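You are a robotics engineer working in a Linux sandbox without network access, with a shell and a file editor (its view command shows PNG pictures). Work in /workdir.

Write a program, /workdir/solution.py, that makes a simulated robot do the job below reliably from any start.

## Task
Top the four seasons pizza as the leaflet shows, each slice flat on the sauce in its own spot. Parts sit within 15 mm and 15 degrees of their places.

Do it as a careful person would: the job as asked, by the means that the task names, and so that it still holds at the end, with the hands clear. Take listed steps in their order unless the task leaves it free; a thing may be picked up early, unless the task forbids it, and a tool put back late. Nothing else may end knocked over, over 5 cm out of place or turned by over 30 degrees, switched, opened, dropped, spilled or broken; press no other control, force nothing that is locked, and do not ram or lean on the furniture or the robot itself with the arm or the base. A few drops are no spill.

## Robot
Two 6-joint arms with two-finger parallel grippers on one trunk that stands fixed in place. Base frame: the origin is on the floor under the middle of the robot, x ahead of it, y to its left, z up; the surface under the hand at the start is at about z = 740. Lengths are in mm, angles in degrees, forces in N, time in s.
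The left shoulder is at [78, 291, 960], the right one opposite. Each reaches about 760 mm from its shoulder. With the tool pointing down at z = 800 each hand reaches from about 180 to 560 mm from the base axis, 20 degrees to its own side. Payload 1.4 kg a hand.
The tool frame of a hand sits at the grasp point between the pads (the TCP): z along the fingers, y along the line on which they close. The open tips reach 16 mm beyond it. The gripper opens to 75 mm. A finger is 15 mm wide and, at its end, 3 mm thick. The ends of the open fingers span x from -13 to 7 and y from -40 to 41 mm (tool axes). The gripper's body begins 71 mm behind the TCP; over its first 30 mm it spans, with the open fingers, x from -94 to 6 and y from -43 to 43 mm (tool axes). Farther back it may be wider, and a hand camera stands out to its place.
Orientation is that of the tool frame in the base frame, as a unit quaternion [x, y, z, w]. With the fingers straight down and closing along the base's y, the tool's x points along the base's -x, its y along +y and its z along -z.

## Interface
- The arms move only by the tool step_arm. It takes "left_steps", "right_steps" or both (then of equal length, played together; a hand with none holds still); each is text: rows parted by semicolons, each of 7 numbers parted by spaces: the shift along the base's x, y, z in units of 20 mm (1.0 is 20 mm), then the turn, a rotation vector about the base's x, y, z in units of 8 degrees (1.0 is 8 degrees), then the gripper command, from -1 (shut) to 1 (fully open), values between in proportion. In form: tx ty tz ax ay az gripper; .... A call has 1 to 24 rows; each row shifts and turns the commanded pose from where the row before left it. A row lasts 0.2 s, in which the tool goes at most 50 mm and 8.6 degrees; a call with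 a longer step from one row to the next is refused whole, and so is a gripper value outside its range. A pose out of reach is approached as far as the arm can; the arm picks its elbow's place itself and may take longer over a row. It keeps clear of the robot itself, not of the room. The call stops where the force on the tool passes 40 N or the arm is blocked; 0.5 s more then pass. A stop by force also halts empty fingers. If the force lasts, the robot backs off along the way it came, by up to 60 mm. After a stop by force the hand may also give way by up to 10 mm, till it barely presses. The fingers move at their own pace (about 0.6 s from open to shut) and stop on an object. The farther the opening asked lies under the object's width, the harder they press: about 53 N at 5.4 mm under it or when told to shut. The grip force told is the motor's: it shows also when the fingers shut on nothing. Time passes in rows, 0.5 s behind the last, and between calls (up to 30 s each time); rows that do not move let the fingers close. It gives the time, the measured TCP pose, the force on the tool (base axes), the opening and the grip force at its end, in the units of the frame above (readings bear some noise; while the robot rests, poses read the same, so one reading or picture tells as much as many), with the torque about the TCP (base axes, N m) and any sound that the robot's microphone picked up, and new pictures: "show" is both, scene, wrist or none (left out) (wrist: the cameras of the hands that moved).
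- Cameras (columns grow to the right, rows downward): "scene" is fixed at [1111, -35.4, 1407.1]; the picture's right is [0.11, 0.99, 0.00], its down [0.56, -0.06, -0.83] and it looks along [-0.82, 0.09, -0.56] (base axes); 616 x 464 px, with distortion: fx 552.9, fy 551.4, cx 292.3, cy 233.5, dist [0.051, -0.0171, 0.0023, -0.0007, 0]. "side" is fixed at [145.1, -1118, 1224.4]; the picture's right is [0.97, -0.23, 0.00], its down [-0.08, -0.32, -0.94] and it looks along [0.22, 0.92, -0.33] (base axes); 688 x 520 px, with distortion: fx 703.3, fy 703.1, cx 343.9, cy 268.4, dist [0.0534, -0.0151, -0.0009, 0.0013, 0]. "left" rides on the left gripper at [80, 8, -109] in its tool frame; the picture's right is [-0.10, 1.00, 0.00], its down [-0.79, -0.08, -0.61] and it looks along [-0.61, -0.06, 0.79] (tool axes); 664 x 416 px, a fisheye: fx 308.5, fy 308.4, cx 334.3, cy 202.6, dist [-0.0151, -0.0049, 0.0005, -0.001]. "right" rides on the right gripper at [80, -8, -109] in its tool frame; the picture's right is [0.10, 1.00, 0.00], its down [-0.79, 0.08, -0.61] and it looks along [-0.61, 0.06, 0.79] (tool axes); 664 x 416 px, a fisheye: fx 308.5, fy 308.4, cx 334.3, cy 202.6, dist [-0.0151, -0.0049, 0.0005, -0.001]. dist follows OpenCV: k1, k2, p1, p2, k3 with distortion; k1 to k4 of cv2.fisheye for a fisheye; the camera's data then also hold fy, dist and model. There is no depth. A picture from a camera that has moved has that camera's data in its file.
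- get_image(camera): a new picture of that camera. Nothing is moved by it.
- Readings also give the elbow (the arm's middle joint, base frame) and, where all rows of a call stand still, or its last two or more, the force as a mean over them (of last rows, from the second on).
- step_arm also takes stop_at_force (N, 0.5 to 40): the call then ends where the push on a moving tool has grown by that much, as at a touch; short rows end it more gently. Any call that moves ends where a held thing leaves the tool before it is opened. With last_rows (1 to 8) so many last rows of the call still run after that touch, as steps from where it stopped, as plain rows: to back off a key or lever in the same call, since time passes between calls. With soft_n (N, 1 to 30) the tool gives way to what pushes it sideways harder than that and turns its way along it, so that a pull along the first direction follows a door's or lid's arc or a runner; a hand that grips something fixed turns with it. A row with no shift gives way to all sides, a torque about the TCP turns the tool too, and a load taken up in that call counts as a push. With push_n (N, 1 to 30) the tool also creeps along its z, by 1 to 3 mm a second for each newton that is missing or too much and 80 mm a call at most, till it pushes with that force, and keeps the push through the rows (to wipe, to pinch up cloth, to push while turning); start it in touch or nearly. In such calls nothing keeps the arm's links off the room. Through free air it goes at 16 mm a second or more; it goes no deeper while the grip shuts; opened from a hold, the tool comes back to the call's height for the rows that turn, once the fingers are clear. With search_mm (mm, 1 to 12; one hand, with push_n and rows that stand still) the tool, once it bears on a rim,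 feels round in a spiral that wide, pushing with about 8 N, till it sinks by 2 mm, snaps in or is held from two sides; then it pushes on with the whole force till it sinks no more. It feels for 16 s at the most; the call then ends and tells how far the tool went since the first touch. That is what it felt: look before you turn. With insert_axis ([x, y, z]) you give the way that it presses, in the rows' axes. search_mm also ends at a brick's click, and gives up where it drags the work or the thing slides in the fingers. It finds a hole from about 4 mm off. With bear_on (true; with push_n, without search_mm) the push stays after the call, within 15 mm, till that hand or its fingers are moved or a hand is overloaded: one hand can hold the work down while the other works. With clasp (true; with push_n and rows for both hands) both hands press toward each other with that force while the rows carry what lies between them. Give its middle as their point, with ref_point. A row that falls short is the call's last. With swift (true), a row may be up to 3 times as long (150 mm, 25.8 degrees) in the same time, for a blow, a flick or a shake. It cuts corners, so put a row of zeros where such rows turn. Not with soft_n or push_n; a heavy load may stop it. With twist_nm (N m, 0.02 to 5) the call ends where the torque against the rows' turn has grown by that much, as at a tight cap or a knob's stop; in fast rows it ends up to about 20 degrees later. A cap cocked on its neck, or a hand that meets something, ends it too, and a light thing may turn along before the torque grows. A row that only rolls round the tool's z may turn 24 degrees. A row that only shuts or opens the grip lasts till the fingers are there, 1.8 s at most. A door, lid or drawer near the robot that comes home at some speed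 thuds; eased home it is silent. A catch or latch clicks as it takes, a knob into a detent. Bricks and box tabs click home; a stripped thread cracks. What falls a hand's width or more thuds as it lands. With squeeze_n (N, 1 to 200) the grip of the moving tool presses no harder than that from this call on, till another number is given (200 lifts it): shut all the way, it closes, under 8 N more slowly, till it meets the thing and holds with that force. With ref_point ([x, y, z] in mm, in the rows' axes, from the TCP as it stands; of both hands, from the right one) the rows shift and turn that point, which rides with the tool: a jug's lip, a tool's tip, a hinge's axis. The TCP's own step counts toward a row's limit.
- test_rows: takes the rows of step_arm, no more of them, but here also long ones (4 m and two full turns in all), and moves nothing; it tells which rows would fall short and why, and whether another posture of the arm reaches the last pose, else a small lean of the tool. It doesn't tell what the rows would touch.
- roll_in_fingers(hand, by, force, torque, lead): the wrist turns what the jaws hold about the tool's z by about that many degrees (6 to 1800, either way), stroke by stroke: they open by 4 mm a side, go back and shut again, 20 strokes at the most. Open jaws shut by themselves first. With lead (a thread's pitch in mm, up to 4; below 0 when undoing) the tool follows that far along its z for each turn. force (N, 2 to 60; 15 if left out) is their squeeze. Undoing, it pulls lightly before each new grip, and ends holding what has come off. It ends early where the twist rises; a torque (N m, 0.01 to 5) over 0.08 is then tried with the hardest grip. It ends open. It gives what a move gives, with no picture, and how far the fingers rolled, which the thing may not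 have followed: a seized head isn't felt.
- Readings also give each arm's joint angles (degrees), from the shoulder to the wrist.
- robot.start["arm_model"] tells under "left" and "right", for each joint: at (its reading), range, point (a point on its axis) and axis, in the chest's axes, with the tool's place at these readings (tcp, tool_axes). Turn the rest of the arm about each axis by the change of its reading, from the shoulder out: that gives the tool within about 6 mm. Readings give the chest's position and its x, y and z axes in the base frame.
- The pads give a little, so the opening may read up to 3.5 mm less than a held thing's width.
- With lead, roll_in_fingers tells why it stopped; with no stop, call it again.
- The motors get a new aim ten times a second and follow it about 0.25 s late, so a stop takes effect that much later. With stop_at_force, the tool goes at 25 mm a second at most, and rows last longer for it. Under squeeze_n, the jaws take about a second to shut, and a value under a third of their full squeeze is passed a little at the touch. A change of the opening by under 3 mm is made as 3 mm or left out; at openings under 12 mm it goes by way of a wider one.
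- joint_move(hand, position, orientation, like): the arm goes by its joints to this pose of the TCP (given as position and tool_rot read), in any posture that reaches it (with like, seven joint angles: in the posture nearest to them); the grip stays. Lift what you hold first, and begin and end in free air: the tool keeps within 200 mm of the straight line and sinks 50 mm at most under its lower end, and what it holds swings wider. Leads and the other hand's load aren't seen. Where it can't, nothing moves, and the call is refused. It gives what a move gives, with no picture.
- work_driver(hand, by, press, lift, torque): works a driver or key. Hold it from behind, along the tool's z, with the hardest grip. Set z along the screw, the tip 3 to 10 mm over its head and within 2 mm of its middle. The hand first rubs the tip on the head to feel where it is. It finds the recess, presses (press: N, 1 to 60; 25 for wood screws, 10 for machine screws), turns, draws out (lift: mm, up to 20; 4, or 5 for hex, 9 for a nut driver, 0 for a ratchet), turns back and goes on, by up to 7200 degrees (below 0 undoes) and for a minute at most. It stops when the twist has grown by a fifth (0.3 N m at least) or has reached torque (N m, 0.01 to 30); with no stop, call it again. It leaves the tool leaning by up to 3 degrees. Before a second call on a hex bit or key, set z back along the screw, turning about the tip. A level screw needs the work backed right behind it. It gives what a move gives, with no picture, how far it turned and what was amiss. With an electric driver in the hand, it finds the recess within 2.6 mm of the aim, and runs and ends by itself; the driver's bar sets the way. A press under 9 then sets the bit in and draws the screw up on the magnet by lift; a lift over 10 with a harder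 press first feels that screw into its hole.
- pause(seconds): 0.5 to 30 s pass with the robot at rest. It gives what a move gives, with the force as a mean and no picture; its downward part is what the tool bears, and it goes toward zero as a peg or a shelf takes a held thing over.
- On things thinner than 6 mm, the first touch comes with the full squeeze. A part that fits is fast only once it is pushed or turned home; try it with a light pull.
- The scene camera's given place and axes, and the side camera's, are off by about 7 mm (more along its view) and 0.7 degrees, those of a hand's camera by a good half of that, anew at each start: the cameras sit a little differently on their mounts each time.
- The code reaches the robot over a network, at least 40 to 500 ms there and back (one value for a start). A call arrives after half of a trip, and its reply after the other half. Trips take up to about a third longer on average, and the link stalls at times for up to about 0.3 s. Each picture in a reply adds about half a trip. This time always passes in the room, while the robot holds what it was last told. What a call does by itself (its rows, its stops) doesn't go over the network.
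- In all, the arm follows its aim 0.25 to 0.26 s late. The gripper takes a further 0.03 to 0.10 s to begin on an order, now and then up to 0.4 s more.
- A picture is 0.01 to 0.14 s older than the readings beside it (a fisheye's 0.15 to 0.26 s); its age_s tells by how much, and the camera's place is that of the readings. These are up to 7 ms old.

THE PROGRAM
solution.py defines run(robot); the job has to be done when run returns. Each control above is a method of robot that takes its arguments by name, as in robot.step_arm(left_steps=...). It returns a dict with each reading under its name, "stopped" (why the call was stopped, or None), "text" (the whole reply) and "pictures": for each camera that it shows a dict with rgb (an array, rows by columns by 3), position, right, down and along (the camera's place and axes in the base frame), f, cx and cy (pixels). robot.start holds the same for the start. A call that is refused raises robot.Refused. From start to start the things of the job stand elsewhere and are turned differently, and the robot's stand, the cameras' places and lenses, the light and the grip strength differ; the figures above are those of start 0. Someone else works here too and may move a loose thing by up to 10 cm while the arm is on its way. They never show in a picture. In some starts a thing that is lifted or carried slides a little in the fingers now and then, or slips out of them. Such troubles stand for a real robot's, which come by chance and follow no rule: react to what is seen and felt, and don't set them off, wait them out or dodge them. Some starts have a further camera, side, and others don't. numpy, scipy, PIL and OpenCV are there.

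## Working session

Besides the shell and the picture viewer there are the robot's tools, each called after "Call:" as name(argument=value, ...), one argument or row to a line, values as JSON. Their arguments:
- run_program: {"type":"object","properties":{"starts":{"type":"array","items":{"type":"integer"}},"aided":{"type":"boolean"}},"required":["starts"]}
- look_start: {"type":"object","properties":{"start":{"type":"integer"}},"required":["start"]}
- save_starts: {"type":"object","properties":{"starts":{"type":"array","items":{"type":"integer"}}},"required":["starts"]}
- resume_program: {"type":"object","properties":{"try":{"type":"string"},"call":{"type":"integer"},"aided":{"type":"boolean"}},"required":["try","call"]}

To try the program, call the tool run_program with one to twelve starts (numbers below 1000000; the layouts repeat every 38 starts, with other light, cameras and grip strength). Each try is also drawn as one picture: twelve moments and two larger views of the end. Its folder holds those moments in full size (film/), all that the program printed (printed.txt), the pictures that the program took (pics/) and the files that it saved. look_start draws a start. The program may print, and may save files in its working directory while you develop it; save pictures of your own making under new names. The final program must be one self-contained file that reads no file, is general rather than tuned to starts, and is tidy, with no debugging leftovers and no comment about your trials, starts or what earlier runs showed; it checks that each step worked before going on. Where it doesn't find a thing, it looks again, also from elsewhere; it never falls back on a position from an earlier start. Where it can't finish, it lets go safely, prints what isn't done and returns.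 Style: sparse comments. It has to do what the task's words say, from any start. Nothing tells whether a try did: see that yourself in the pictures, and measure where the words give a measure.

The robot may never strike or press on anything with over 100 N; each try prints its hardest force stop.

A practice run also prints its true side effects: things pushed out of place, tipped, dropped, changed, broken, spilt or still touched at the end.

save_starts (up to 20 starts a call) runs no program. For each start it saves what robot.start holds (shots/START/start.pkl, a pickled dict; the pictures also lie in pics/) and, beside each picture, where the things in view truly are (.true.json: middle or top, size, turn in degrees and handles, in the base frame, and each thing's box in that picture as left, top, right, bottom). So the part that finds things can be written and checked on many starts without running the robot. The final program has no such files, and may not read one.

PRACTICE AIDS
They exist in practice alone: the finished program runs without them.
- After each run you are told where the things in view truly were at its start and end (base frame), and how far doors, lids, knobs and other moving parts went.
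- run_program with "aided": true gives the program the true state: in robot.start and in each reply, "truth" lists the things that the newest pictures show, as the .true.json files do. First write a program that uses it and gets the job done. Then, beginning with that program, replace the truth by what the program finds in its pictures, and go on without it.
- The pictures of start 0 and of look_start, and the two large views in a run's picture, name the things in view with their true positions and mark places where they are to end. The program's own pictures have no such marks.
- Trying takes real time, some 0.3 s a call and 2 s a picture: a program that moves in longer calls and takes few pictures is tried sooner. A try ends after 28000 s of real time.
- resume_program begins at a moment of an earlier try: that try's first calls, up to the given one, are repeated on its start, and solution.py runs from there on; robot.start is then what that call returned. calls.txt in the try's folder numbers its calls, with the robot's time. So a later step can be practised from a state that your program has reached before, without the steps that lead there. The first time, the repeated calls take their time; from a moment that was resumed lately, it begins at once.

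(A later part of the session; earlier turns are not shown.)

```bash
cd /workdir; cat src/a_geom.py src/b_arm.py src/c_view.py
```

```text
"""Tops the four seasons pizza as the leaflet shows.  Lengths in mm, base frame."""
import contextlib
import functools
import itertools

import cv2
import numpy as np
from scipy.linalg import block_diag
from scipy.spatial.transform import Rotation

UP = np.array([0.0, 0.0, 1.0])


def polar(radius, degrees):
    a = np.radians(degrees)
    return np.stack([radius * np.cos(a), radius * np.sin(a)], axis=-1)


def bearing(v):
    return np.degrees(np.arctan2(v[..., 1], v[..., 0]))


def wrap(degrees):
    return (degrees + 180.0) % 360.0 - 180.0


def turned(points, degrees):
    c, s = polar(1.0, degrees)
    return np.asarray(points) @ np.array([[c, s], [-s, c]])


def lifted(xy, z):
    xy = np.asarray(xy, float)
    return np.concatenate([xy, np.broadcast_to(z, xy.shape[:-1])[..., None]], axis=-1)


def square(half, step):
    ticks = step * np.arange(-int(half / step), int(half / step) + 1)
    return np.stack(np.meshgrid(ticks, ticks, indexing="ij"), axis=-1)


def norm(v):
    return np.linalg.norm(v, axis=-1)


def unit(v):
    return v / np.maximum(norm(v), 1e-9)[..., None]


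def spin(vector):
    return cv2.Rodrigues(np.asarray(vector, float))[0]


def spin_of(matrix):
    return Rotation.from_matrix(matrix).as_rotvec()


def moved(pose, step):
    """The pose shifted by step[:3] and turned in place by step[3:] degrees."""
    return pose[0] + step[:3], spin(np.radians(step[3:])) @ pose[1]


def carry(lever):
    """Takes a body's small shift and turn to those of a point `lever` away on it."""
    matrix = np.eye(6)
    matrix[:3, 3:] = np.radians(np.cross(np.eye(3), lever)).T
    return matrix


def step_between(old, new):
    return np.r_[new[0] - old[0], np.degrees(spin_of(new[1] @ np.linalg.inv(old[1])))]


def joined(outer, inner):
    return outer[0] + outer[1] @ inner[0], outer[1] @ inner[1]


def inverted(pose):
    return -pose[0] @ pose[1], pose[1].T


def placed(pose, points):
    return pose[0] + np.asarray(points) @ pose[1].T


def attitude(yaw, pitch):
    """Tool axes with a level closing line, heading `yaw`, fingers `pitch` ahead of straight down."""
    return spin(UP * np.radians(yaw)) @ spin([0, -np.radians(pitch), 0]) @ np.diag([-1.0, 1.0, -1.0])


class Arm:
    """Kinematics of one arm: as its motors read, and as it truly stands."""

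    # Mean and spread of: joint zeros, sag, backlash, tool shift and turn, base shift and turn,
    # and what is left over in the present posture.
    ERROR_MEAN = np.r_[[0] * 6, 0, .05, .05, .04, .04, 0, -.12, 0, 0, -.02, -.06, -.05,
                       0, 0, -3, [0] * 3, 0, 0, -3, 0, -.8, 0, [0] * 6]
    ERROR_SPREAD = np.r_[.5, .6, .6, 3, 2.5, 3.5, 0, [.05] * 4, 0, [.04] * 6,
                         [1.5] * 3, [.4] * 3, 12, 6, 5, [.5] * 3, [.6] * 3, [.1] * 3]
    LINK_KG = np.array([0, 1.4, 1.0, 0.5, 0.4, 0.7])

    def __init__(self, start, side):
        model = start["arm_model"][side]
        chest, axes = np.array(start["chest position"]), np.array(start["chest axes"])
        self.joints = [i for i, (low, high) in enumerate(model["range"]) if high > low]
        self.rest = np.radians(model["at"])[self.joints]
        self.limits = np.radians(model["range"])[self.joints]
        self.points = np.array(model["point"])[self.joints] @ axes + chest
        self.axes = unit(np.array(model["axis"])[self.joints] @ axes)
        self.tcp = np.array(model["tcp"]) @ axes + chest
        self.tool = Rotation.from_matrix((np.array(model["tool_axes"]) @ axes).T).as_matrix()
        self.foot = self.points[0]

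    def forward(self, q):
        R, t, points, axes = np.eye(3), np.zeros(3), [], []
        for point, axis, angle in zip(self.points, self.axes, q - self.rest):
            points.append(R @ point + t)
            axes.append(R @ axis)
            R = R @ spin(axis * angle)
            t = points[-1] - R @ point
        return R @ self.tcp + t, R @ self.tool, np.array(points), np.array(axes)

    def slopes(self, q):
        """The tool's shift and turn for a degree of each joint."""
        t, _, points, axes = self.forward(q)
        return np.vstack([np.radians(np.cross(axes, t - points).T), axes.T])

    @staticmethod
    def sticking(q):
        """Degrees by which friction makes the joints trail their aim."""
        return np.array([0.17, 0.24 + 0.27 * q[1], 0.26, 0.22, 0.18, 0.2])

    def true_pose(self, q, slack, errors):
        """The tool's pose at these readings; `slack` is the way each joint last turned."""
        zeros, sag, play, at_tool, at_base, rest = errors.reshape(6, 6)
        t, R, points, axes = self.forward(q)
        middles = np.vstack([(points[:3] + points[1:4]) / 2, points[4:], t + R @ [-44, 0, -100]])
        levers = (middles[None] - points[:, None]) @ np.cross(np.eye(3), -0.00981 * UP)
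        torques = np.triu(np.einsum("jki,ji->jk", levers, axes)) @ self.LINK_KG
        t, R = self.forward(q + np.radians(zeros + sag * torques + play * slack))[:2]
        lean = spin(np.radians(at_base[3:]))
        t = lean @ (t + R @ at_tool[:3] - self.foot) + self.foot + at_base[:3] + rest[:3]
        return t, spin(np.radians(rest[3:])) @ lean @ R @ spin(np.radians(at_tool[3:]))

    def inverse(self, goal, slack, errors, margin):
        """Readings that truly give a pose, with the elbow bent and off the limits, or None."""
        low, high = self.limits.T + np.radians([[margin], [-margin]])
        low[2] = np.radians(16 + 2 * margin)
        heading = bearing(goal[0] - self.foot)
        roll = wrap(bearing(goal[1][:, 1]) - 90 - heading)
        q = np.radians([heading * self.axes[0, 2], 40, 70, 50, 90, roll * self.axes[5, 2]])
        nearest, weights = np.inf, np.repeat([1, 3.5], 3)
        for count in range(25):
            q = np.clip(q, low, high)
            miss = step_between(self.true_pose(q, slack, errors), goal) * weights
            if norm(miss) < 0.3:
                return q
            if count > 4 and norm(miss) > 0.9 * nearest:
                return None
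            nearest = norm(miss)
            J = np.degrees(self.slopes(q)) * weights[:, None]
            step = np.linalg.solve(J.T @ J + 25 * np.eye(6), J.T @ miss)
            q = q + step * min(1.0, 0.5 / abs(step).max())
        return None


# A finger's corners in tool axes, y counted outward from its pad.
NEAR_TIP, FAR_TIP = np.array([7.4, 2.05, 13.35]), np.array([-5.3, 0.0, 16.6])
KNEE, SHOULDER = np.array([8.5, 6.2, -14.7]), np.array([8.7, 20.7, -50.0])
FAR_EDGE = np.array([-48.2, 0.0, -45.0])
PAD, CAMERA_MIDDLE = np.array([1.0, 0.0, 10.0]), np.array([87.0, 0.0, -119.0])


def eye_of(view, pose):
    return placed(inverted(pose), view.pose[0])


def aside(view, sighted, pose):
    """How far a pose lies from the line of sight to another."""
    return norm(np.cross(pose[0] - view.pose[0], unit(sighted[0] - view.pose[0])))


def tints(rgb):
    """Log colour: red over green, blue over green, and brightness."""
    log = np.log(rgb + 6)
    return log[..., 0] - log[..., 1], log[..., 2] - log[..., 1], log.mean(-1)


class View:
    """A picture of a hand's fisheye camera, which stands at `pose`."""

    def __init__(self, picture, pose, gains=1.0):
        self.pose = pose
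        self.focal = np.array([picture["f"], picture["fy"]])
        self.middle = np.array([picture["cx"], picture["cy"]])
        self.lens = np.r_[np.array(picture["dist"], float)[::-1], 1.0]
        self.rgb = (picture["rgb"] * gains).astype(np.float32)
        rows, columns = np.indices(self.rgb.shape[:2])
        inside = np.hypot(columns - self.middle[0], rows - self.middle[1]) < 1.02 * self.focal[0]
        self.free = np.pad(inside[3:-3, 3:-3], 3).astype(np.uint8)

    def project(self, points):
        c = (points - self.pose[0]) @ self.pose[1]
        across = np.maximum(norm(c[..., :2]), 1e-9)
        angle = np.minimum(np.arctan2(across, c[..., 2]), 1.5)
        radius = angle * np.polyval(self.lens, angle ** 2)
        return c[..., :2] * (radius / across)[..., None] * self.focal + self.middle

    def sample(self, pixels, image=None):
        image = self.rgb if image is None else image
        grid = np.asarray(pixels, np.float32)
        shape = grid.shape[:-1]
        values = cv2.remap(image, grid.reshape(-1, shape[-1], 2), None, cv2.INTER_LINEAR)
        return values.reshape(shape + image.shape[2:])

    def shows(self, pixels):
        return self.sample(pixels, self.free) > 0

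    def cover(self, points, border=2):
        hull = cv2.convexHull(self.project(points).round().astype(np.int32))
        cv2.fillConvexPoly(self.free, hull, 0)
        cv2.polylines(self.free, [hull], True, 0, 2 * border)

    @contextlib.contextmanager
    def without(self, hulls):
        free = self.free.copy()
        for hull in hulls:
            self.cover(hull)
        yield
        self.free = free

    def cover_gripper(self, tool, opening):
        tip = [NEAR_TIP, NEAR_TIP * [1, 0, 1], FAR_TIP, KNEE, FAR_EDGE]
        root = [KNEE, SHOULDER, [9, 28, -62], [9, 28, -75], [-66, 0, -70], FAR_EDGE]
        for part in (tip, root):
            for side in (1, -1):
                self.cover(placed(tool, (np.array(part) + [0, opening / 2, 0]) * [1, side, 1]))
        self.free[int(self.project(placed(tool, [9, 0, -56]))[1]):] = 0

    def from_above(self, middle, z, half, step=1.0):
        """The level plane z round `middle`: its points, their colours, and which are in sight."""
        points = middle + square(half, step)
        pixels = self.project(lifted(points, z))
        return points, self.sample(pixels), self.shows(pixels)

    def white_balance(self, middle, z):
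        """Gains that make the commonest grey of a level plane neutral."""
        _, colours, seen = self.from_above(middle, z, 300, 6)
        tint, grey = np.stack(tints(colours[seen])[:2], axis=-1), np.zeros(2)
        for radius in (0.3, 0.2, 0.1, 0.06, 0.04):
            alike = tint[norm(tint - grey) < radius]
            grey = np.median(alike, axis=0) if len(alike) else grey
        return np.exp([-grey[0], 0, -grey[1]])

    def edges(self, points, tangents, falling, reach):
        """Where `falling` of the colours drops most steeply across an outline.

        Gives the pixels, the outward normals there, and how far each can be trusted (0 to 1).
        """
        pixels = self.project(points)
        along = unit(self.project(points + 0.1 * tangents) - pixels)
        normals = np.c_[-along[:, 1], along[:, 0]]
        offsets = np.arange(-reach - 2, reach + 2.1, 0.5)
        lines = pixels[:, None] + offsets[:, None] * normals[:, None]
        colours = (self.sample(lines + 0.7 * along[:, None]) + self.sample(lines - 0.7 * along[:, None])) / 2
        level = falling(colours)
        drop = level[:, :-4] - level[:, 4:]
        before = level[:, :5].max(1, keepdims=True) - np.c_[level[:, :1], level[:, :-5]]
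        k = (drop / (1 + np.maximum(before / 25, 0) ** 2)).argmax(1)
        i, last = np.arange(len(k)), drop.shape[1] - 2
        for _ in range(4):
            k = np.clip(k, 1, last)
            k += np.stack([drop[i, k - 1], drop[i, k], drop[i, k + 1]]).argmax(0) - 1
        peaked = (k >= 1) & (k <= last)
        k = np.clip(k, 1, last)
        a, b, c = drop[i, k - 1], drop[i, k], drop[i, k + 1]
        offset = offsets[k + 2] + 0.25 * np.clip((a - c) / np.minimum(a - 2 * b + c, -1e-6), -2, 2)
        found = pixels + offset[:, None] * normals
        return found, normals, np.clip(b / 10 - 0.3, 0, 1) * peaked * self.shows(found)


class Fit:
    """The pose at which a shape's outline best matches a picture, searched from a guess."""

    def __init__(self, view, shape, guess, spread, reaches=(7, 4, 3, 2)):
        self.pose = guess
        prior = np.diag(1 / np.square(spread))
        for reach in reaches:
            local, found, normals, trust = shape.match(view, self.pose, reach)

            def misses(pose):
                return ((view.project(placed(pose, local)) - found) * normals).sum(1)

            miss = misses(self.pose)
            J = np.array([misses(moved(self.pose, d)) - miss for d in 0.01 * np.eye(6)]).T * 100
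            step, away = np.zeros(6), step_between(guess, self.pose)
            for scale in np.geomspace(reach, reach / 4, 5):
                weight = trust / (1 + ((miss + J @ step) / scale) ** 2) / shape.blur ** 2
                self.information = J.T * weight @ J
                step = -np.linalg.solve(self.information + prior, J.T @ (weight * miss) + prior @ away)
            self.pose = moved(self.pose, step)
        miss = miss + J @ step
        self.pull = J.T @ (weight * miss)
        in_sight = view.shows(view.project(placed(self.pose, local)))
        self.sight = in_sight.mean()
        self.support = ((abs(miss) < 1) * np.minimum(2 * trust, 1)).sum() / max(in_sight.sum(), 1)


class Outlined:
    """A shape known by `points` on its outline, their `tangents`, and what is `falling` across it."""

    blur = 0.5

    def outline(self, eye):
        return self.points, self.tangents

    def match(self, view, pose, reach):
        points, tangents = self.outline(eye_of(view, pose))
        return points, *view.edges(placed(pose, points), tangents @ pose[1].T, self.falling(view, pose), reach)


class Fingers(Outlined):
    def __init__(self, opening):
        pad_tip = NEAR_TIP * [1, 0, 1]
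        runs = [(pad_tip, NEAR_TIP, .4, .6, 3), (NEAR_TIP, KNEE, .08, .92, 12),
                (KNEE, SHOULDER, .08, .85, 10), (FAR_TIP, pad_tip, .3, .7, 3),
                (FAR_EDGE, FAR_TIP, .3, .95, 12)]
        points = np.vstack([a + np.linspace(low, high, n)[:, None] * (b - a) for a, b, low, high, n in runs])
        tangents = np.vstack([[unit(a - b)] * n for a, b, _, _, n in runs])
        points[:, 1] += opening / 2
        self.points = np.vstack([points, points * [1, -1, 1]])
        self.tangents = np.vstack([tangents, tangents * [-1, 1, -1]])

    def falling(self, view, pose):
        return lambda colours: -colours.mean(-1)

    def locate(self, view):
        """Their pose in a view whose camera stands at its nominal place in tool axes."""
        pixels = view.project(self.points)
        along = unit(view.project(self.points + 0.1 * self.tangents) - pixels)
        out = 4 * np.c_[-along[:, 1], along[:, 0]]
        shifts = np.mgrid[-16:17:1.5, -16:17:1.5, -8:9:8].reshape(3, -1).T @ view.pose[1].T
        pixels = view.project(self.points + shifts[:, None])
        contrast = tints(view.sample(pixels + out))[2] - tints(view.sample(pixels - out))[2]
        shift = shifts[np.clip(contrast, -0.3, 0.4).sum(1).argmax()]
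        return Fit(view, self, (shift, np.eye(3)), [6, 6, 6, .3, .3, .3], (8, 5, 3, 2, 2))
```

```bash
cd /workdir; cat src/d_shapes.py
```

```text
TABLE, TRAY, BOARD_TOP, SAUCE = 740.0, 744.0, 753.0, 761.0
SINK = 1.0  # of a slice into the sauce
CLEAR = 792.0  # fingertips at this height carry a slice over the crust and the toppings
LOOSE = (8, 8, 8, 5, 5, 15)  # how far a fit may stray from its guess: shift and turn
WORK_AREA = np.array([[165, -520], [780, 640]])
TRUNK_EDGE = np.array([150.0, 840.0])  # x and z


def ring_kernel(inner, outer, step):
    radii = norm(square(outer, step))
    kernel = ((radii >= inner) & (radii <= outer)).astype(np.float32)
    return kernel / kernel.sum()


def filtered(image, kernel):
    return cv2.filter2D(image.astype(np.float32), -1, kernel, borderType=cv2.BORDER_CONSTANT)


def peaks(score, least):
    """Rows and columns of the local maxima, the highest first."""
    score = score.astype(np.float32)
    rows, columns = np.nonzero((score > least) & (score == cv2.dilate(score, np.ones((13, 13)))))
    order = np.argsort(-score[rows, columns])
    return rows[order], columns[order]


def mean_over(image, seen, kernel):
    """The kernel's mean of the pixels in sight, and their share."""
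    share = filtered(seen, kernel)
    return filtered(image * seen[..., None], kernel) / np.maximum(share, 1e-3)[..., None], share


class Disc(Outlined):
    """A round thing known by its size and tint. Its frame sits in the middle of its face."""

    turns = (0,)
    within, beyond = 0.85, 1.5
    least_sight, least_support = 0.5, 0.65
    turn_doubt, sight_range, rise = (2.0, 2.0, 100.0), 450, 0
    channels = np.eye(3, dtype=np.float32)

    def __init__(self, name, radius, face, height, red, blue):
        self.name, self.radius, self.face, self.height = name, radius, face, height
        self.red, self.blue = red, blue
        self.core, self.halo = face - 2, radius + 4
        angles = np.arange(0, 360, 7.5)
        self.footprint = polar(radius, np.arange(0, 360, 5))
        self.points, self.tangents = lifted(polar(face, angles), 0), lifted(polar(1, angles + 90), 0)

    def distance(self, xy):
        return norm(xy) - self.radius

    def colour(self, view, pose, scale):
        """The usual colour along the outline, drawn at this scale."""
        pixels = view.project(placed(pose, self.outline(eye_of(view, pose))[0] * [scale, scale, 1]))
        colours = view.sample(pixels)[view.shows(pixels)]
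        return np.median(colours, axis=0) if len(colours) else np.zeros(3)

    def falling(self, view, pose):
        face = self.colour(view, pose, self.within)
        return lambda colours: -norm(colours - face)

    def tinted(self, face):
        red, blue, _ = tints(face)
        return (red > self.red[0]) & (red < self.red[1]) & (blue > self.blue[0]) & (blue < self.blue[1])

    def contrast(self, log_face, log_ground):
        return norm((log_face - log_ground) @ self.channels)

    def stands_out(self, view, pose):
        face, ground = (self.colour(view, pose, scale) for scale in (self.within, self.beyond))
        return self.tinted(face) * self.contrast(np.log(face + 6), np.log(ground + 6))

    def looks_right(self, view, pose):
        return self.stands_out(view, pose) > 0.1

    def patches(self, view, middle, z, span):
        """Places near `middle` with an even patch of this size and tint, the clearest first."""
        step = max(1.5, self.face / 25)
        points, colours, seen = view.from_above(middle, z, span + self.halo, step)
        log = np.log(colours + 6)
        squares = norm(log @ self.channels) ** 2
        means, share = mean_over(np.dstack([log, squares]), seen, ring_kernel(0, self.core, step))
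        face = means[..., :3]
        mottle = np.sqrt(abs(means[..., 3] - norm(face @ self.channels) ** 2))
        smooth, known = mean_over(log, seen, ring_kernel(0, 1.5 * step, step))
        near = (norm(points - middle) < span) & (norm(points - view.pose[0][:2]) < 1.6 * (view.pose[0][2] - z))
        i, j = np.nonzero(self.tinted(np.exp(face) - 6) & (share > 0.5) & near)
        di, dj = polar(self.halo / step, np.arange(0, 360, 30)[:, None]).round().astype(int).transpose(2, 0, 1)
        around = np.clip(i + di, 0, len(log) - 1), np.clip(j + dj, 0, len(log) - 1)
        known = known[around] > 0.9
        contrast = np.sort(np.where(known, self.contrast(face[i, j], smooth[around]), 0.25), axis=0)
        score = np.zeros(seen.shape, np.float32)
        score[i, j] = (contrast[1:6].mean(0) - 0.5 * mottle[i, j]) * (known.sum(0) > 5)
        return points[peaks(score, 0.04)]

    def align(self, view, pose, span=10):
        """The shift and turn of a rough pose that give the most contrast along the outline."""
        falling = self.falling(view, pose)
        shifts = lifted(square(span, 2).reshape(-1, 2), 0)
        choices = []
        for turn in self.turns:
            trial = moved(pose, np.r_[0, 0, 0, turn * UP])
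            points, tangents = self.outline(eye_of(view, trial))
            inner, outer = (view.project(placed(trial, points + side * np.cross(tangents, UP)) + shifts[:, None])
                            for side in (-2, 2))
            drop = np.clip(falling(view.sample(inner)) - falling(view.sample(outer)), -40, 40)
            score = (drop * view.shows(inner) * view.shows(outer)).sum(1)
            choices.append((score.max(), (trial[0] + shifts[score.argmax()], trial[1])))
        return max(choices, key=lambda choice: choice[0])[1]

    def measure(self, view, guess, spread=LOOSE, reaches=(7, 4, 3, 2)):
        """The fit from a close guess, or None if the picture doesn't bear it out."""
        fit = Fit(view, self, guess, spread, reaches)
        good = fit.sight > self.least_sight and fit.support > self.least_support
        return fit if good and self.looks_right(view, fit.pose) else None

    def bias(self, view, pose):
        """Covariance of the errors that all points of an outline share."""
        ray = pose[0] - view.pose[0]
        pixel = self.blur * norm(ray) / view.focal[0]
        shift = (0.6 * pixel) ** 2 * (np.eye(3) + np.outer(ray, ray) / self.face ** 2)
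        return block_diag(shift, np.diag(np.square(self.turn_doubt)))

    def search(self, view, middle, z, span, tries=4):
        for place in self.patches(view, middle, z, span)[:tries]:
            fit = self.measure(view, self.align(view, (lifted(place, z), np.eye(3))))
            if fit:
                yield fit


class Pale(Disc):
    def contrast(self, log_face, log_ground):
        return (log_face - log_ground)[..., :2].mean(-1)


class Seeds:
    """The five seed chambers in a tomato's face."""

    blur = 0.4
    YELLOW = np.array([-0.2, 1.0, -0.8], np.float32)
    CHAMBER, TURNS = np.array([10.15, 0]), np.arange(0, 360, 72)

    def __init__(self):
        seeds = [-0.5, 2.4], [-0.5, -2.4], [1.8, 0]
        self.template = np.float32(sum(np.exp(-norm(square(5.5, 0.25) - seed) ** 2 / 2.5) for seed in seeds))
        self.grids = lifted([turned(self.CHAMBER + square(9, 0.25), turn) for turn in self.TURNS], 0)
        self.points = lifted(polar(self.CHAMBER[0], np.repeat(self.TURNS, 2)), 0)

    def match(self, view, pose, reach):
        found, scores = [], []
        for pixels in view.project(placed(pose, self.grids)):
            score = cv2.matchTemplate(view.sample(pixels) @ self.YELLOW, self.template, cv2.TM_CCOEFF_NORMED)
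            row, column = np.add(np.unravel_index(score.argmax(), score.shape), len(self.template) // 2)
            found += [pixels[row, column]] * 2
            scores += [score.max()] * 2
        trust = np.clip((np.array(scores) - 0.4) / 0.3, 0, 1) * view.shows(found)
        return self.points, np.array(found), np.tile(np.eye(2), (5, 1)), trust

    def rosettes(self, view, middle, z, span):
        """Places and turns at which a ring shows five even beats of yellow."""
        points, colours, seen = view.from_above(middle, z, span + 25)
        fine, coarse = (mean_over(colours, seen, ring_kernel(0, radius, 1))[0] for radius in (3, 7))
        beats, ring = (fine - coarse) @ self.YELLOW * seen, ring_kernel(8, 13, 1)
        phases = polar(1, 5 * bearing(square(13, 1)))
        wave = np.dstack([filtered(beats, ring * phases[..., k]) for k in (0, 1)])
        score = norm(wave) * np.sqrt(2 / (filtered(beats ** 2, ring) + 1))
        best = peaks(score * (norm(points - middle) < span), 0.5)
        return zip(points[best], bearing(wave[best]) / 5)


class Tomato(Disc):
    """Its outline is lost against the sauce, where only its seeds tell."""

    SEEDS = Seeds()

    def looks_right(self, view, pose):
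        face, ground = (tints(self.colour(view, pose, scale))[0] for scale in (self.within, self.beyond))
        return super().looks_right(view, pose) and ground < min(0.35, face - 0.15)

    def by_seeds(self, view, pose, span, spread, tries):
        for place, turn in list(self.SEEDS.rosettes(view, pose[0][:2], pose[0][2], span))[:tries]:
            turn = wrap(5 * (turn - bearing(pose[1][:, 0]))) / 5
            guess = lifted(place, pose[0][2]), pose[1] @ spin(UP * np.radians(turn))
            fit = Fit(view, self.SEEDS, guess, spread, (4, 3, 3))
            if fit.sight > self.least_sight and fit.support > 0.75 and self.tinted(self.colour(view, fit.pose, 0.85)):
                yield fit

    def measure(self, view, guess, spread=LOOSE):
        return next(self.by_seeds(view, guess, 8, spread, 1), None) or super().measure(view, guess, spread)

    def search(self, view, middle, z, span, tries=4):
        yield from self.by_seeds(view, (lifted(middle, z), np.eye(3)), min(span, 250), LOOSE, tries)
        yield from super().search(view, middle, z, span, tries)


class Olive(Disc):
    """Dark all over, so its outline takes in the near side down to the foot."""

    blur = 0.9
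    beyond, least_support, sight_range = 1.7, 0.55, 340

    def outline(self, eye):
        facing = np.cross(self.tangents, UP) @ eye > 0
        return self.points - np.where(facing, self.height - 2, 1.5)[:, None] * UP, self.tangents

    def falling(self, view, pose):
        ground = self.colour(view, pose, self.beyond)
        return lambda colours: np.maximum(ground - colours, 0).max(-1)

    def contrast(self, log_face, log_ground):
        return (log_ground - log_face).max(-1) - 0.2

    def looks_right(self, view, pose):
        rings = polar(np.array([[1.2], [2.4], [6.0]]), np.arange(0, 360, 30))
        light = tints(view.sample(view.project(placed(pose, lifted(rings, 0)))))[2]
        return super().looks_right(view, pose) and light[:2].min() < np.percentile(light[2], 25) - 0.12


class Mushroom(Disc):
    """A half round cap toward its x, on a square stem."""

    turns = range(0, 360, 15)
    within, least_support, turn_doubt = 0.3, 0.75, (2.0, 2.0, 2.0)
    channels = np.array([[1.5, 1], [0, -1], [-1.5, 0]], np.float32)
    EDGE, STEM = -3.5, 13.0

    def __init__(self, *sizes):
        super().__init__(*sizes)
        self.core, self.halo = 8, 26
        stem, angles = self.STEM, np.linspace(-80, 80, 24)
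        runs = [([0, 17], [0, 9]), ([-3, stem / 2], [-11, stem / 2]), ([-stem, 4.5], [-stem, -4.5]),
                ([-11, -stem / 2], [-3, -stem / 2]), ([0, -9], [0, -17])]
        points = np.vstack([polar(self.face, angles)] + [np.linspace(a, b, 5) for a, b in runs])
        tangents = np.vstack([polar(1, angles + 90)] + [[unit(np.subtract(b, a))] * 5 for a, b in runs])
        self.points, self.tangents = lifted(points + [self.EDGE, 0], 0), lifted(tangents, 0)
        corners = [[-stem, stem / 2], [-stem, -stem / 2]]
        self.footprint = np.vstack([polar(self.radius, np.arange(-90, 91, 5)), corners]) + [self.EDGE, 0]

    def distance(self, xy):
        xy = xy - [self.EDGE, 0]
        cap = np.maximum(norm(xy) - self.radius, -xy[..., 0])
        return np.minimum(cap, abs(xy + [self.STEM / 2, 0]).max(-1) - self.STEM / 2)


class Wide(Disc):
    """A disc that others hide in part, found by the tint of a band inside its outline."""

    def patches(self, view, middle, z, span):
        points, colours, seen = view.from_above(middle, z, span + self.face + 15, 3.0)
        own = np.where(self.tinted(colours), 1.0, -self.against) * seen
        inner = filtered(own, ring_kernel(self.face - self.band, self.face, 3.0))
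        outer = filtered(own, ring_kernel(self.face + 1, self.face + 15, 3.0))
        score = (inner - np.maximum(outer, -inner)) * (norm(points - middle) < span) * (inner > 0)
        return points[peaks(score, 0.02)][:2]


class Base(Wide):
    """The pizza base, seen by the foot of its crust, whose waves tell how it is turned."""

    least_sight, least_support = 0.25, 0.5
    within, beyond, band, against = 0.97, 1.1, 30, 0.5
    turn_doubt, sight_range, rise = (0.3, 0.3, 0.3), 480, 9

    def __init__(self, *sizes):
        super().__init__(*sizes)
        angles = np.arange(0, 360, 3.0)
        self.points = lifted(polar(self.face + self.waves(angles), angles), 0)
        self.tangents = unit(np.roll(self.points, -1, 0) - np.roll(self.points, 1, 0))

    @staticmethod
    def waves(degrees):
        a = np.radians(degrees)
        return 0.65 * np.cos(5 * a) - 0.25 * np.cos(11 * a) + 0.42 * np.sin(11 * a)

    def distance(self, xy):
        return abs(norm(xy) - 116) - 9.5

    def outline(self, eye):
        bare = np.cross(self.tangents, UP) @ eye - self.face < 0.35 * eye[2]
        bare[::20] |= ~bare.any()
        return self.points[bare], self.tangents[bare]

    def falling(self, view, pose):
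        return lambda colours: colours @ np.array([0.7, -1.5, 0.5])

    def centred(self, view, pose, span):
        return Fit(view, self, super().align(view, pose, span), [15, 15, 20, 5, 5, 0.1], (14, 9, 6, 4)).pose

    def measure(self, view, guess):
        fits = [super().measure(view, guess)]
        if not fits[0] or fits[0].support < 0.8:
            fits.append(super().measure(view, self.centred(view, guess, 16)))
        return max(filter(None, fits), key=lambda fit: fit.support, default=None)

    def align(self, view, pose, span=10):
        pose = self.centred(view, pose, span)
        points, tangents = self.outline(eye_of(view, pose))
        angles = bearing(points)
        circle = [placed(pose, lifted(polar(self.face + more, angles), 0)) for more in (0, 1)]
        found, normals, trust = view.edges(circle[0], tangents @ pose[1].T, self.falling(view, pose), 4)
        pixels = view.project(circle[0])
        scale = ((view.project(circle[1]) - pixels) * normals).sum(1)
        turns = np.arange(0, 360, 2.0)
        misses = ((found - pixels) * normals).sum(1) - scale * self.waves(angles - turns[:, None])
        smooth = np.c_[scale, polar(scale, angles), polar(scale, 2 * angles)] * trust[:, None]
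        misses = misses * trust - misses * trust @ np.linalg.pinv(smooth).T @ smooth.T
        cost = np.log1p((misses / 0.5) ** 2).sum(1)
        return moved(pose, np.r_[0, 0, 0, turns[cost.argmin()] * UP])


class Board(Wide):
    """Mostly hidden under the base, so that only an arc of it shows."""

    blur = 1.0
    least_sight, least_support = 0.2, 0.6
    within, beyond, band, against = 0.97, 1.05, 15, 1.0

    def falling(self, view, pose):
        return lambda colours: colours[..., 0] - colours[..., 2]

    def measure(self, view, guess):
        return super().measure(view, guess, (12, 12, 6, 1, 1, 1), (10, 6, 4, 3))


BASE = Base("base", 125, 105.6, 8, (0.3, 1.6), (-0.45, 0.15))
BOARD = Board("board", 136, 136, 13, (0.15, 0.58), (-0.9, -0.2))
MOZZARELLA = Pale("mozzarella", 22.75, 22.4, 13, (-0.07, 0.15), (-0.18, 0.02))
TOMATO = Tomato("tomato", 19.75, 19.1, 11, (0.22, 1.4), (-0.55, 0.1))
MUSHROOM = Mushroom("mushroom", 20.3, 18.4, 11, (-0.02, 0.26), (-0.36, -0.04))
COURGETTE = Pale("courgette", 18, 15.5, 11, (-0.22, 0.09), (-0.7, -0.11))
OLIVE = Olive("olive", 9.95, 8.8, 11, (-0.2, 0.45), (-0.25, 0.28))

# The leaflet's steps in their order, with the places it shows: distance and bearing from the
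# middle of the base, 0 degrees being up in the leaflet and straight ahead of the robot.
LEAFLET = [(MOZZARELLA, [(0, 0)]),
           (TOMATO, [(47.5, 45), (83.5, 64), (83.5, 26)]),
           (MUSHROOM, [(46.2, -46.6), (82.7, -65.1), (81.9, -26.6)]),
           (COURGETTE, [(47.5, -135), (83.5, -116), (83.5, -154)]),
           (OLIVE, [(49.5, 135), (84, 112), (84, 135), (84, 158)])]
LEAFLET_UP = 90.0  # in the frame of the base's waves
```

```bash
cd /workdir; cat src/e_world.py
```

```text
class Thing:
    def __init__(self, shape, pose):
        self.shape, self.pose = shape, pose
        self.sightings, self.misses, self.failed_yaws = [], 0, []

    def seen_in(self, view):
        return bool(self.sightings) and self.sightings[-1][0] is view

    @property
    def xy(self):
        return self.pose[0][:2]

    @property
    def yaw(self):
        return bearing(self.pose[1][:, 0])

    @property
    def floor(self):
        return self.pose[0][2] - self.shape.height

    def distance(self, xy):
        return self.shape.distance(turned(xy - self.xy, -self.yaw))

    def hull(self):
        rim = self.shape.footprint
        return placed(self.pose, np.vstack([lifted(rim, self.shape.rise), lifted(rim, -self.shape.height)]))

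    def room_to_rims(self, xy, view, middle):
        """How far points are from straight edges near the thing, such as a tray's rim."""
        blind = view.free.copy()
        cv2.fillConvexPoly(blind, cv2.convexHull(view.project(self.hull() - self.pose[0] + middle)
                                                 .round().astype(np.int32)), 0)
        angles, offsets = np.arange(0, 360, 3), np.arange(self.shape.radius - 3, self.shape.radius + 25)
        grid = (polar(offsets, angles[:, None])[:, :, None]
                + polar(np.arange(-45, 46, 3), angles[:, None] + 90)[:, None])
        ray = middle - view.pose[0]
        foot = middle - ray / ray[2] * (middle[2] - self.pose[0][2])
        pixels = view.project(lifted(foot[:2] + grid, self.floor + 5))
        light, seen = tints(view.sample(pixels))[2], view.sample(pixels, cv2.erode(blind, np.ones((7, 7)))) > 0
        seen = seen[:, 2:] & seen[:, :-2]
        steps = np.clip(light[:, 2:] - light[:, :-2], -0.2, 0.2) * seen
        rows, columns = np.nonzero(abs(steps.sum(-1)) > 0.075 * np.maximum(seen.sum(-1), 20))
        return np.min(offsets[columns + 1] - (xy - self.xy) @ polar(1, angles[rows]).T, axis=-1, initial=30)


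class World:
    """One Kalman filter over both arms' errors and the poses of all things on the table."""

    def __init__(self):
        self.errors = np.tile(Arm.ERROR_MEAN, 2)
        self.doubt = np.diag(np.tile(Arm.ERROR_SPREAD, 2) ** 2)
        self.things, self.laid = [], []

    def all_of(self, shape):
        return [thing for thing in self.things if thing.shape is shape]

    @property
    def base(self):
        return next(iter(self.all_of(BASE)), None)

    def slices(self):
        return [thing for thing in self.things if not isinstance(thing.shape, Wide)]

    def toppings(self):
        """The slices that lie on the base."""
        return [thing for thing in self.slices()
                if self.base and norm(thing.xy - self.base.xy) < BASE.radius and thing.floor > BOARD_TOP]

    def room(self, xy, z, without=None):
        """How far points at height z are from the things that reach above them."""
        tall = [thing for thing in self.things if thing is not without and thing.pose[0][2] + thing.shape.rise > z]
        return np.min([np.full(xy.shape[:-1], 30.0)] + [thing.distance(xy) for thing in tall], axis=0)

    def slots(self, thing):
        return len(self.errors) + 6 * self.things.index(thing) + np.arange(6)

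    def add(self, thing, spread, carrier=None):
        grown = np.eye(len(self.doubt) + 6, len(self.doubt))
        if carrier:
            grown[-6:, self.slots(carrier)] = carry(thing.pose[0] - carrier.pose[0])
        self.doubt = grown @ self.doubt @ grown.T
        self.things.append(thing)
        self.loosen(thing, spread)

    def lay(self, shape, pose):
        self.add(Thing(shape, pose), [2.5, 2.5, 0.5, 0.7, 0.7, 4], self.base)

    def forget(self, thing):
        slots = self.slots(thing)
        self.doubt = np.delete(np.delete(self.doubt, slots, 0), slots, 1)
        self.things.remove(thing)

    def forget_base(self):
        """Drops the base, keeping in mind how the toppings lie on it."""
        if self.base:
            self.laid = [(thing.shape, joined(inverted(self.base.pose), thing.pose)) for thing in self.toppings()]
            for thing in self.toppings() + [self.base]:
                self.forget(thing)

    def restore_toppings(self):
        if self.base:
            for thing in self.slices():
                if norm(thing.xy - self.base.xy) < BASE.radius + 10:
                    self.forget(thing)
            for shape, pose in self.laid:
                self.lay(shape, joined(self.base.pose, pose))

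    def loosen(self, thing, spread):
        self.doubt[self.slots(thing), self.slots(thing)] += np.square(spread)

    def drift(self, hand, degrees):
        """What is left of an arm's error belongs to its posture, and fades as that changes."""
        kept, slots = 0.98 * np.exp(-degrees / 25), hand.slots[-6:]
        self.errors[slots] *= kept
        self.doubt[slots] *= kept
        self.doubt[:, slots] *= kept
        self.doubt[slots, slots] += (1 - kept ** 2) * Arm.ERROR_SPREAD[-6:] ** 2

    def sensitivity(self, hand, thing):
        """How the thing's pose, as the camera sees it, changes with the filter's state."""
        H = np.zeros((6, len(self.doubt)))
        H[:, self.slots(thing)] = np.eye(6)
        H[:, hand.slots] = -carry(thing.pose[0] - hand.view.pose[0]) @ hand.camera_slopes
        return H

    def absorb(self, hand, thing, fit):
        """Takes in a sighting, unless it is too far from what was expected."""
        values, axes = np.linalg.eigh(fit.information)
        axes, values = axes.T[values > 2e-3], values[values > 2e-3]
        miss = axes @ step_between(thing.pose, fit.pose) - axes @ fit.pull / values
        noise = np.diag(1 / values) + axes @ thing.shape.bias(hand.view, fit.pose) @ axes.T
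        H = axes @ self.sensitivity(hand, thing)
        S = H @ self.doubt @ H.T + noise
        if miss @ np.linalg.solve(S, miss) > 22:
            return False
        gain = np.linalg.solve(S, H @ self.doubt).T
        self.doubt -= gain @ S @ gain.T
        step = gain @ miss
        self.errors += step[:len(self.errors)]
        for other in self.things:
            other.pose = moved(other.pose, step[self.slots(other)])
        thing.sightings, thing.misses = thing.sightings[-2:] + [(hand.view, fit.pose)], 0
        hand.view.pose = joined(hand.pose(), hand.mount)
        return True

    def levels(self, shape, xy):
        """The heights at which a face may lie there, the likeliest first, with their spread and tilt."""
        if shape is BASE:
            return [(SAUCE + 0.3, 0.8, 0.7), (SAUCE, 5, 4)]
        if shape is BOARD:
            return [(BOARD_TOP, 0.5, 0.2)]
        top, base = shape.height, self.base
        if base and norm(xy - base.xy) < BASE.face:
            return [(SAUCE - SINK + top, 0.6, 0.7), (SAUCE + top + 6, 4, 12)]
        flat = (TABLE + 2 + top, 2.5, 0.7) if shape is TOMATO else (TRAY + top, 1.0, 0.7)
        return [flat, (BOARD_TOP + top, 8, 12)]

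    def admit(self, hand, thing, fit):
        ray = fit.pose[0] - hand.view.pose[0]
        near = norm(ray) < 260 or thing.shape is BASE
        for z, spread, tilt in self.levels(thing.shape, fit.pose[0][:2])[:1 + near]:
            thing.pose = (hand.view.pose[0] + ray * (z - hand.view.pose[0][2]) / ray[2],
                          spin(UP * np.radians(bearing(fit.pose[1][:, 0]))))
            self.add(thing, [30, 30, spread, tilt, tilt, 30])
            if self.absorb(hand, thing, fit) and thing.floor > TABLE - 4:
                return True
            self.forget(thing)
        return False

    def doubt_about(self, hand, thing):
        H = self.sensitivity(hand, thing)[:3]
        return np.sqrt(np.trace(H @ self.doubt @ H.T))

    def sighting(self, hand, thing):
        """How much of a thing is in this picture, and its fit there if one is found."""
        view, shape = hand.view, thing.shape
        outline = placed(thing.pose, shape.outline(eye_of(view, thing.pose))[0])
        sight = view.shows(view.project(outline)).mean()
        if sight < shape.least_sight or norm(thing.pose[0] - view.pose[0]) > shape.sight_range:
            return 0, None
        doubt = self.doubt_about(hand, thing)
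        fit = shape.measure(view, thing.pose) if doubt < 6 else None
        if not fit and (doubt < 10 or isinstance(shape, Wide)):  # else a slice may be mistaken for its neighbour
            span = 12 + 3 * doubt if isinstance(shape, Wide) else 24
            fit = next(shape.search(view, thing.xy, thing.pose[0][2], span, 2), None)
            fit = fit and (shape.measure(view, (fit.pose[0], thing.pose[1])) or fit)
        if fit and thing is not min(self.all_of(shape), key=lambda other: aside(view, fit.pose, other.pose)):
            return sight, None
        return sight, fit

    def track_base(self, hand):
        base = self.base
        with hand.view.without(thing.hull() for thing in self.toppings()):
            sight, fit = self.sighting(hand, base)
            overhead = sight > 0.3 and norm(hand.view.pose[0][:2] - base.xy) < 190
            if fit and self.absorb(hand, base, fit) or not overhead:
                return
            if fit and norm(step_between(base.pose, fit.pose)) < 6:
                for thing in self.toppings() + [base]:
                    self.loosen(thing, [3, 3, 0.3, 0.3, 0.3, 2])
                if self.absorb(hand, base, fit):
                    return
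            base.misses += 1
            if fit or base.misses > 1 or not BASE.looks_right(hand.view, base.pose):
                self.forget_base()

    def track(self, hand, thing):
        """Follows a slice. Only a clear, close look may tell that it has gone or lies otherwise."""
        sight, fit = self.sighting(hand, thing)
        distance = norm(thing.pose[0] - hand.view.pose[0])
        if fit and self.absorb(hand, thing, fit) or sight < 0.8 or distance > 320:
            return
        if not fit:
            trace = thing.shape.stands_out(hand.view, thing.pose)
            thing.misses += distance < 230 and not (trace > 0.1 and thing.sightings and thing in self.toppings())
            if trace < 0.04 and self.doubt_about(hand, thing) < 5 or thing.misses > bool(thing.sightings):
                self.forget(thing)
        elif distance < 230:
            self.loosen(thing, [6, 6, 0, 0, 0, 10])
            if not self.absorb(hand, thing, fit):
                self.forget(thing)
                self.admit(hand, thing, fit)

    def discover(self, hand, shape, count):
        """Looks over the whole picture for things of a kind, till `count` of them are known."""
        view, base = hand.view, self.base
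        ahead = view.pose[0][:2] + 160 * unit(view.pose[1][:2, 2])
        areas = [(ahead, TRAY + shape.height, 380)]
        if shape is BASE:
            areas = [(ahead, SAUCE, 300)]
        elif shape is BOARD:
            areas = [(base.xy, BOARD_TOP, 170)]
        elif base:
            areas.append((base.xy, SAUCE + shape.height, BASE.radius))
        for middle, z, span in areas:
            if len(self.all_of(shape)) >= count:
                return
            for fit in shape.search(view, middle, z, span, count + 6):
                place = fit.pose[0]
                taken = any(aside(view, fit.pose, thing.pose) < 1.2 * shape.face + 2 * self.doubt_about(hand, thing)
                            for thing in self.all_of(shape))
                on_table = (WORK_AREA[0] < place[:2]).all() and (place[:2] < WORK_AREA[1]).all()
                plain = (fit.sight > shape.least_sight + 0.2 and fit.support > shape.least_support + 0.15
                         and norm(place - view.pose[0]) < shape.sight_range)
                if on_table and plain and not taken and len(self.all_of(shape)) < count:
                    self.admit(hand, Thing(shape, fit.pose), fit)

    def observe(self, hand):
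        for thing in self.things:
            self.loosen(thing, [0.1, 0.1, 0.03, 0.02, 0.02, 0.05])
        view = hand.view
        if self.base:
            self.track_base(hand)
        if not self.base and hand.reading[0][2] > SAUCE + 65:  # from closer, too little of it shows
            self.discover(hand, BASE, 1)
            self.restore_toppings()
        for thing in sorted(self.slices(), key=lambda thing: norm(thing.pose[0] - view.pose[0])):
            self.track(hand, thing)
        if not self.base:
            return
        for shape, places in LEAFLET:
            self.discover(hand, shape, len(places) - (hand.held is not None and hand.held.shape is shape))
        with view.without([self.base.hull()]):
            for board in self.all_of(BOARD):
                fit = self.sighting(hand, board)[1]
                if fit and not self.absorb(hand, board, fit) and fit.sight > board.shape.least_sight + 0.2:
                    self.forget(board)
            self.discover(hand, BOARD, 1)
```

```bash
cd /workdir; cat src/f_hand.py
```

```text
def tool_pose(stance):
    """A stance is x and y between the pads, z of the fingertips, yaw and pitch."""
    R = attitude(*stance[3:])
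    return stance[:3] - np.r_[(R @ PAD)[:2], min(R[2] @ NEAR_TIP, R[2] @ FAR_TIP)], R


def at_height(stance, z):
    return np.r_[stance[:2], z, stance[3:]]


def camera_pose(picture):
    axes = np.array([picture[key] for key in ("right", "down", "along")]).T
    return np.array(picture["position"]), Rotation.from_matrix(axes).as_matrix()


class Hand:
    """One arm, steered by where its fingers truly are."""

    def __init__(self, robot, side, world):
        self.robot, self.side, self.world = robot, side, world
        self.arm = Arm(robot.start, side)
        self.slots = np.arange(36) + 36 * (side == "right")
        self.outward = 1 if side == "left" else -1
        self.q, self.slack = self.arm.rest, np.zeros(6)
        self.read(robot.start)
        self.stay()
        self.opening, self.squeeze_limit = self.width, 200
        self.held = self.hold = self.origin = self.view = self.camera_slopes = None

        picture = robot.start["pictures"][side]
        self.mount = self.nominal = joined(inverted(self.reading), camera_pose(picture))
        self.mount_fits = []
        self.find_mount(picture)
        view = View(picture, joined(self.pose(), self.mount))
        view.cover_gripper(self.pose(), self.width)
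        self.gains = view.white_balance(WORK_AREA.mean(0), TABLE)

    def read(self, reply):
        def value(name):
            return reply[f"{self.side}_{name}"]

        self.reading = np.array(value("position")), Rotation.from_quat(value("tool_rot")).as_matrix()
        self.width, self.squeeze = value("width"), value("finger_force")
        q = np.radians(value("joint angles"))[self.arm.joints]
        turn = np.degrees(q - self.q)
        self.q, self.slack = q, np.where(abs(turn) > 0.15, np.sign(turn), self.slack)
        self.world.drift(self, norm(turn))

    def pose(self, change=0):
        true = self.arm.true_pose(self.q, self.slack, self.world.errors[self.slots] + change)
        return moved(self.reading, step_between(self.arm.forward(self.q)[:2], true))

    def stay(self):
        """Takes the place where the hand has stopped as the one it was sent to."""
        t, R = self.pose()
        angles = bearing(R[:, 1]) - 90, -np.degrees(np.arcsin(R[2, 0]))
        self.command, self.target = self.reading, None
        self.stance = self.unwound(np.r_[t - tool_pose(np.r_[0, 0, 0, angles])[0], angles])

    def heading(self, xy):
        return bearing(xy - self.arm.foot[:2])

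    def unwound(self, stance):
        heading = self.heading(stance[:2])
        return np.r_[stance[:3], heading + wrap(stance[3] - heading), stance[4]]

    def reaches(self, stance, margin=7):
        """Whether the arm can stand there, its camera clear of the trunk."""
        if abs(wrap(stance[3] - self.heading(stance[:2]))) > 100:
            return False
        goal = tool_pose(stance)
        q = self.arm.inverse(goal, 0, self.world.errors[self.slots], margin)
        return q is not None and all(norm(np.maximum(placed(pose, CAMERA_MIDDLE)[::2] - TRUNK_EDGE, 0)) > 42
                                     for pose in (goal, self.arm.forward(q)[:2]))

    def aim(self, stance, origin, again):
        """The reading at a stance, and the command that gets there from `origin` against friction."""
        goal, errors = tool_pose(stance), self.world.errors[self.slots]
        q = self.arm.inverse(goal, self.slack, errors, margin=0)
        if q is None:
            return [moved(goal, step_between(self.pose(), self.reading))] * 2
        target, slopes = self.arm.forward(q)[:2], self.arm.slopes(q)
        way = np.clip(np.linalg.solve(slopes, step_between(origin, target)) / 0.15, -1, 1)
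        target = moved(target, step_between(self.arm.true_pose(q, np.where(abs(way) < 1, self.slack, way), errors), goal))
        lead = self.arm.sticking(q)
        if again:
            lead = np.clip(np.sign(way) * np.linalg.solve(slopes, step_between(origin, self.command)), lead, lead + 0.3)
        return target, moved(target, slopes @ (lead * way))

    def send(self, poses, openings):
        """Commands a row for each pose. False if the robot stopped or fell short on the way."""
        rows = []
        for pose, opening in zip(poses, openings):
            step = step_between(self.command, pose) / np.repeat([20, 8], 3)
            rows.append(" ".join(f"{value:.4f}" for value in [*step, min(opening / 37.5 - 1, 1)]))
            self.command, self.opening = pose, opening
        for first in range(0, len(rows), 24):
            steps = {f"{self.side}_steps": ";".join(rows[first:first + 24])}
            try:
                reply = self.robot.step_arm(**steps, squeeze_n=self.squeeze_limit)
                self.read(reply)
                failed = reply["stopped"] or f"{self.side} hand out of reach" in reply["text"]
            except self.robot.Refused as refusal:
                print("A move was refused:", refusal)
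                failed = True
            if failed:
                self.stay()
                return False
        return True

    def move(self, *stances, pace=40, again=False):
        """Straight legs through the stances, at up to `pace` mm a row."""
        poses, target, command = [], self.reading, self.command
        for stance in stances:
            start, end = self.stance, self.unwound(stance)
            before = step_between(tool_pose(start), command)
            target, command = self.aim(end, target, again)
            after = step_between(tool_pose(end), command)
            whole = end - start
            effort = max(norm(whole[:3] + after[:3] - before[:3]) / pace, (norm(whole[3:]) + norm((after - before)[3:])) / 7.5)
            count = int(np.ceil(effort + min(2, 2 * effort - 0.6))) or 1
            speeds = np.minimum(np.minimum(np.arange(count) + 1, count - np.arange(count)), 3)
            poses += [moved(tool_pose(start + part * whole), before + part * (after - before))
                      for part in np.cumsum(speeds) / speeds.sum()]
            self.stance = end
        self.target = target
        return self.send(poses, [self.opening] * len(poses))

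    def miss(self):
        return step_between(self.pose(), tool_pose(self.stance))[:3]

    def shift(self, stance, within=1.5):
        """A short, slow and exact move. Gives the distance that is left."""
        for count in range(4):
            if not self.move(stance, pace=15, again=count > 0):
                return np.inf
            if norm(self.miss()) < within + 0.4 * count or self.miss()[2] < -6:
                break
        return norm(self.miss())

    def tow(self):
        """Makes up for the way by which a load has kept the hand back, then eases off."""
        for _ in range(2):
            half = np.r_[self.miss()[:2], 0, 0, 0, 0] / 2
            if norm(half) < 1.5:
                break
            if not self.send([moved(self.command, half), moved(self.command, 2 * half)], [self.opening] * 2):
                return False
        return self.move(self.stance, pace=15)

    def rise(self, z=CLEAR, pace=20):
        return self.stance[2] > z - 1 or self.move(at_height(self.stance, z), pace=pace)

    def travel(self, stance):
        """Up, across and down."""
        legs = [at_height(self.stance, CLEAR)] * int(self.stance[2] < CLEAR - 1)
        legs += [at_height(stance, CLEAR)] * int(stance[2] < CLEAR - 1)
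        return self.move(*legs, stance, pace=30 if self.held else 45)

    def set_fingers(self, *openings):
        self.send([self.command] * len(openings), openings)

    def open(self, opening):
        self.opening = opening
        for _ in range(3):
            if opening - self.width > 2 or self.width - opening > 3:
                self.set_fingers(opening)
        self.squeeze_limit = 200

    def shut(self):
        """Closes on the crust and keeps up a light squeeze. Gives the width of what is held."""
        self.squeeze_limit = 4
        for _ in range(3):
            self.set_fingers(0, 0, 0)
            if self.squeeze > 2:
                break
        return self.width

    def pinch(self, width):
        """Closes on a soft slice by the opening alone.

        A set squeeze overshoots and dents it, and so does a step begun in touch. So the fingers
        stop short of it and then take their least step: one of 3 mm, made when over 2 are asked.
        """
        near = width + 1.8
        for count in range(9):
            self.set_fingers(near + 0.1 * (count % 3))
            reached = self.width
            clear = reached > near - 0.45 and self.squeeze < 0.4
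            for step in (2.15, 2.4):
                if clear and self.width > reached - 1.2:
                    self.set_fingers(self.width - step)
            self.opening = self.width + 0.6
            if self.squeeze >= 1 or self.squeeze >= 0.4 and self.felt() >= 1:
                return True
            if self.width < reached - 1.2 or self.squeeze >= 0.4:
                near = self.width + 1.9 + self.squeeze / 2
            self.set_fingers(near + 7)
        return False

    def felt(self):
        self.set_fingers(self.opening)
        return self.squeeze

    def holds(self):
        """Whether the fingers still feel something; the reading is noisy, so a low one is repeated."""
        return self.squeeze >= 0.35 or self.felt() >= 0.35 or self.felt() >= 0.35

    def find_mount(self, picture):
        """Tells from the fingers in its picture how the camera sits on the hand."""
        fit = Fingers(self.width).locate(View(picture, self.nominal))
        if fit.support > 0.75:
            self.mount_fits.append(step_between(self.nominal, joined(inverted(fit.pose), self.nominal)))
            self.mount = moved(self.nominal, np.median(self.mount_fits, axis=0))

    def settle(self):
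        """Waits till the arm rests in free air, where a miss tells that the command isn't as known here."""
        for _ in range(3):
            before = self.reading[0]
            self.read(self.robot.pause(seconds=0.5))
            if norm(self.reading[0] - before) < 3:
                break
        if self.target and self.stance[2] > SAUCE + 12:
            off = step_between(self.target, self.reading)
            self.command = moved(self.command, 0.9 * off - 0.7 * np.clip(off, -3, 3))
        self.target = None

    def look(self):
        self.settle()  # a picture is older than the pose that comes with it
        self.study(self.robot.get_image(camera=self.side)["pictures"][self.side])

    def study(self, picture):
        self.reading = joined(camera_pose(picture), inverted(self.nominal))
        if len(self.mount_fits) < 5 and self.width > 70:
            self.find_mount(picture)
        tool = self.pose()
        view = self.view = View(picture, joined(tool, self.mount), self.gains)
        view.cover_gripper(tool, self.width)
        self.camera_slopes = 100 * np.array([step_between(view.pose, joined(self.pose(change), self.mount))
                                             for change in 0.01 * np.eye(36)]).T
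        if self.held:
            self.check_hold(view, tool)
        self.world.observe(self)

    def check_hold(self, view, tool):
        """Measures how the held slice, which gives a little, sits between the fingers."""
        thing, across = self.held, tool[1][:, 1]
        t, R = thing.pose = joined(tool, self.hold)
        natural = np.ptp(thing.shape.footprint @ (across @ R)[:2])
        squash = np.eye(3) - np.clip(1 - (self.width + 1) / natural, 0, 0.2) * np.outer(across, across)
        guess = t, squash @ R
        fit = (thing.shape.measure(view, guess, (2, 2, 1.5, 4, 4, 6))
               or thing.shape.measure(view, thing.shape.align(view, guess), (5, 5, 3, 12, 12, 12)))
        if fit and norm(fit.pose[0] - t) < 15:
            thing.pose = fit.pose[0], Rotation.from_matrix(np.linalg.solve(squash, fit.pose[1])).as_matrix()
            thing.sightings = [(view, thing.pose)]
            self.hold = joined(inverted(tool), thing.pose)
        view.cover(thing.hull(), 3)
```

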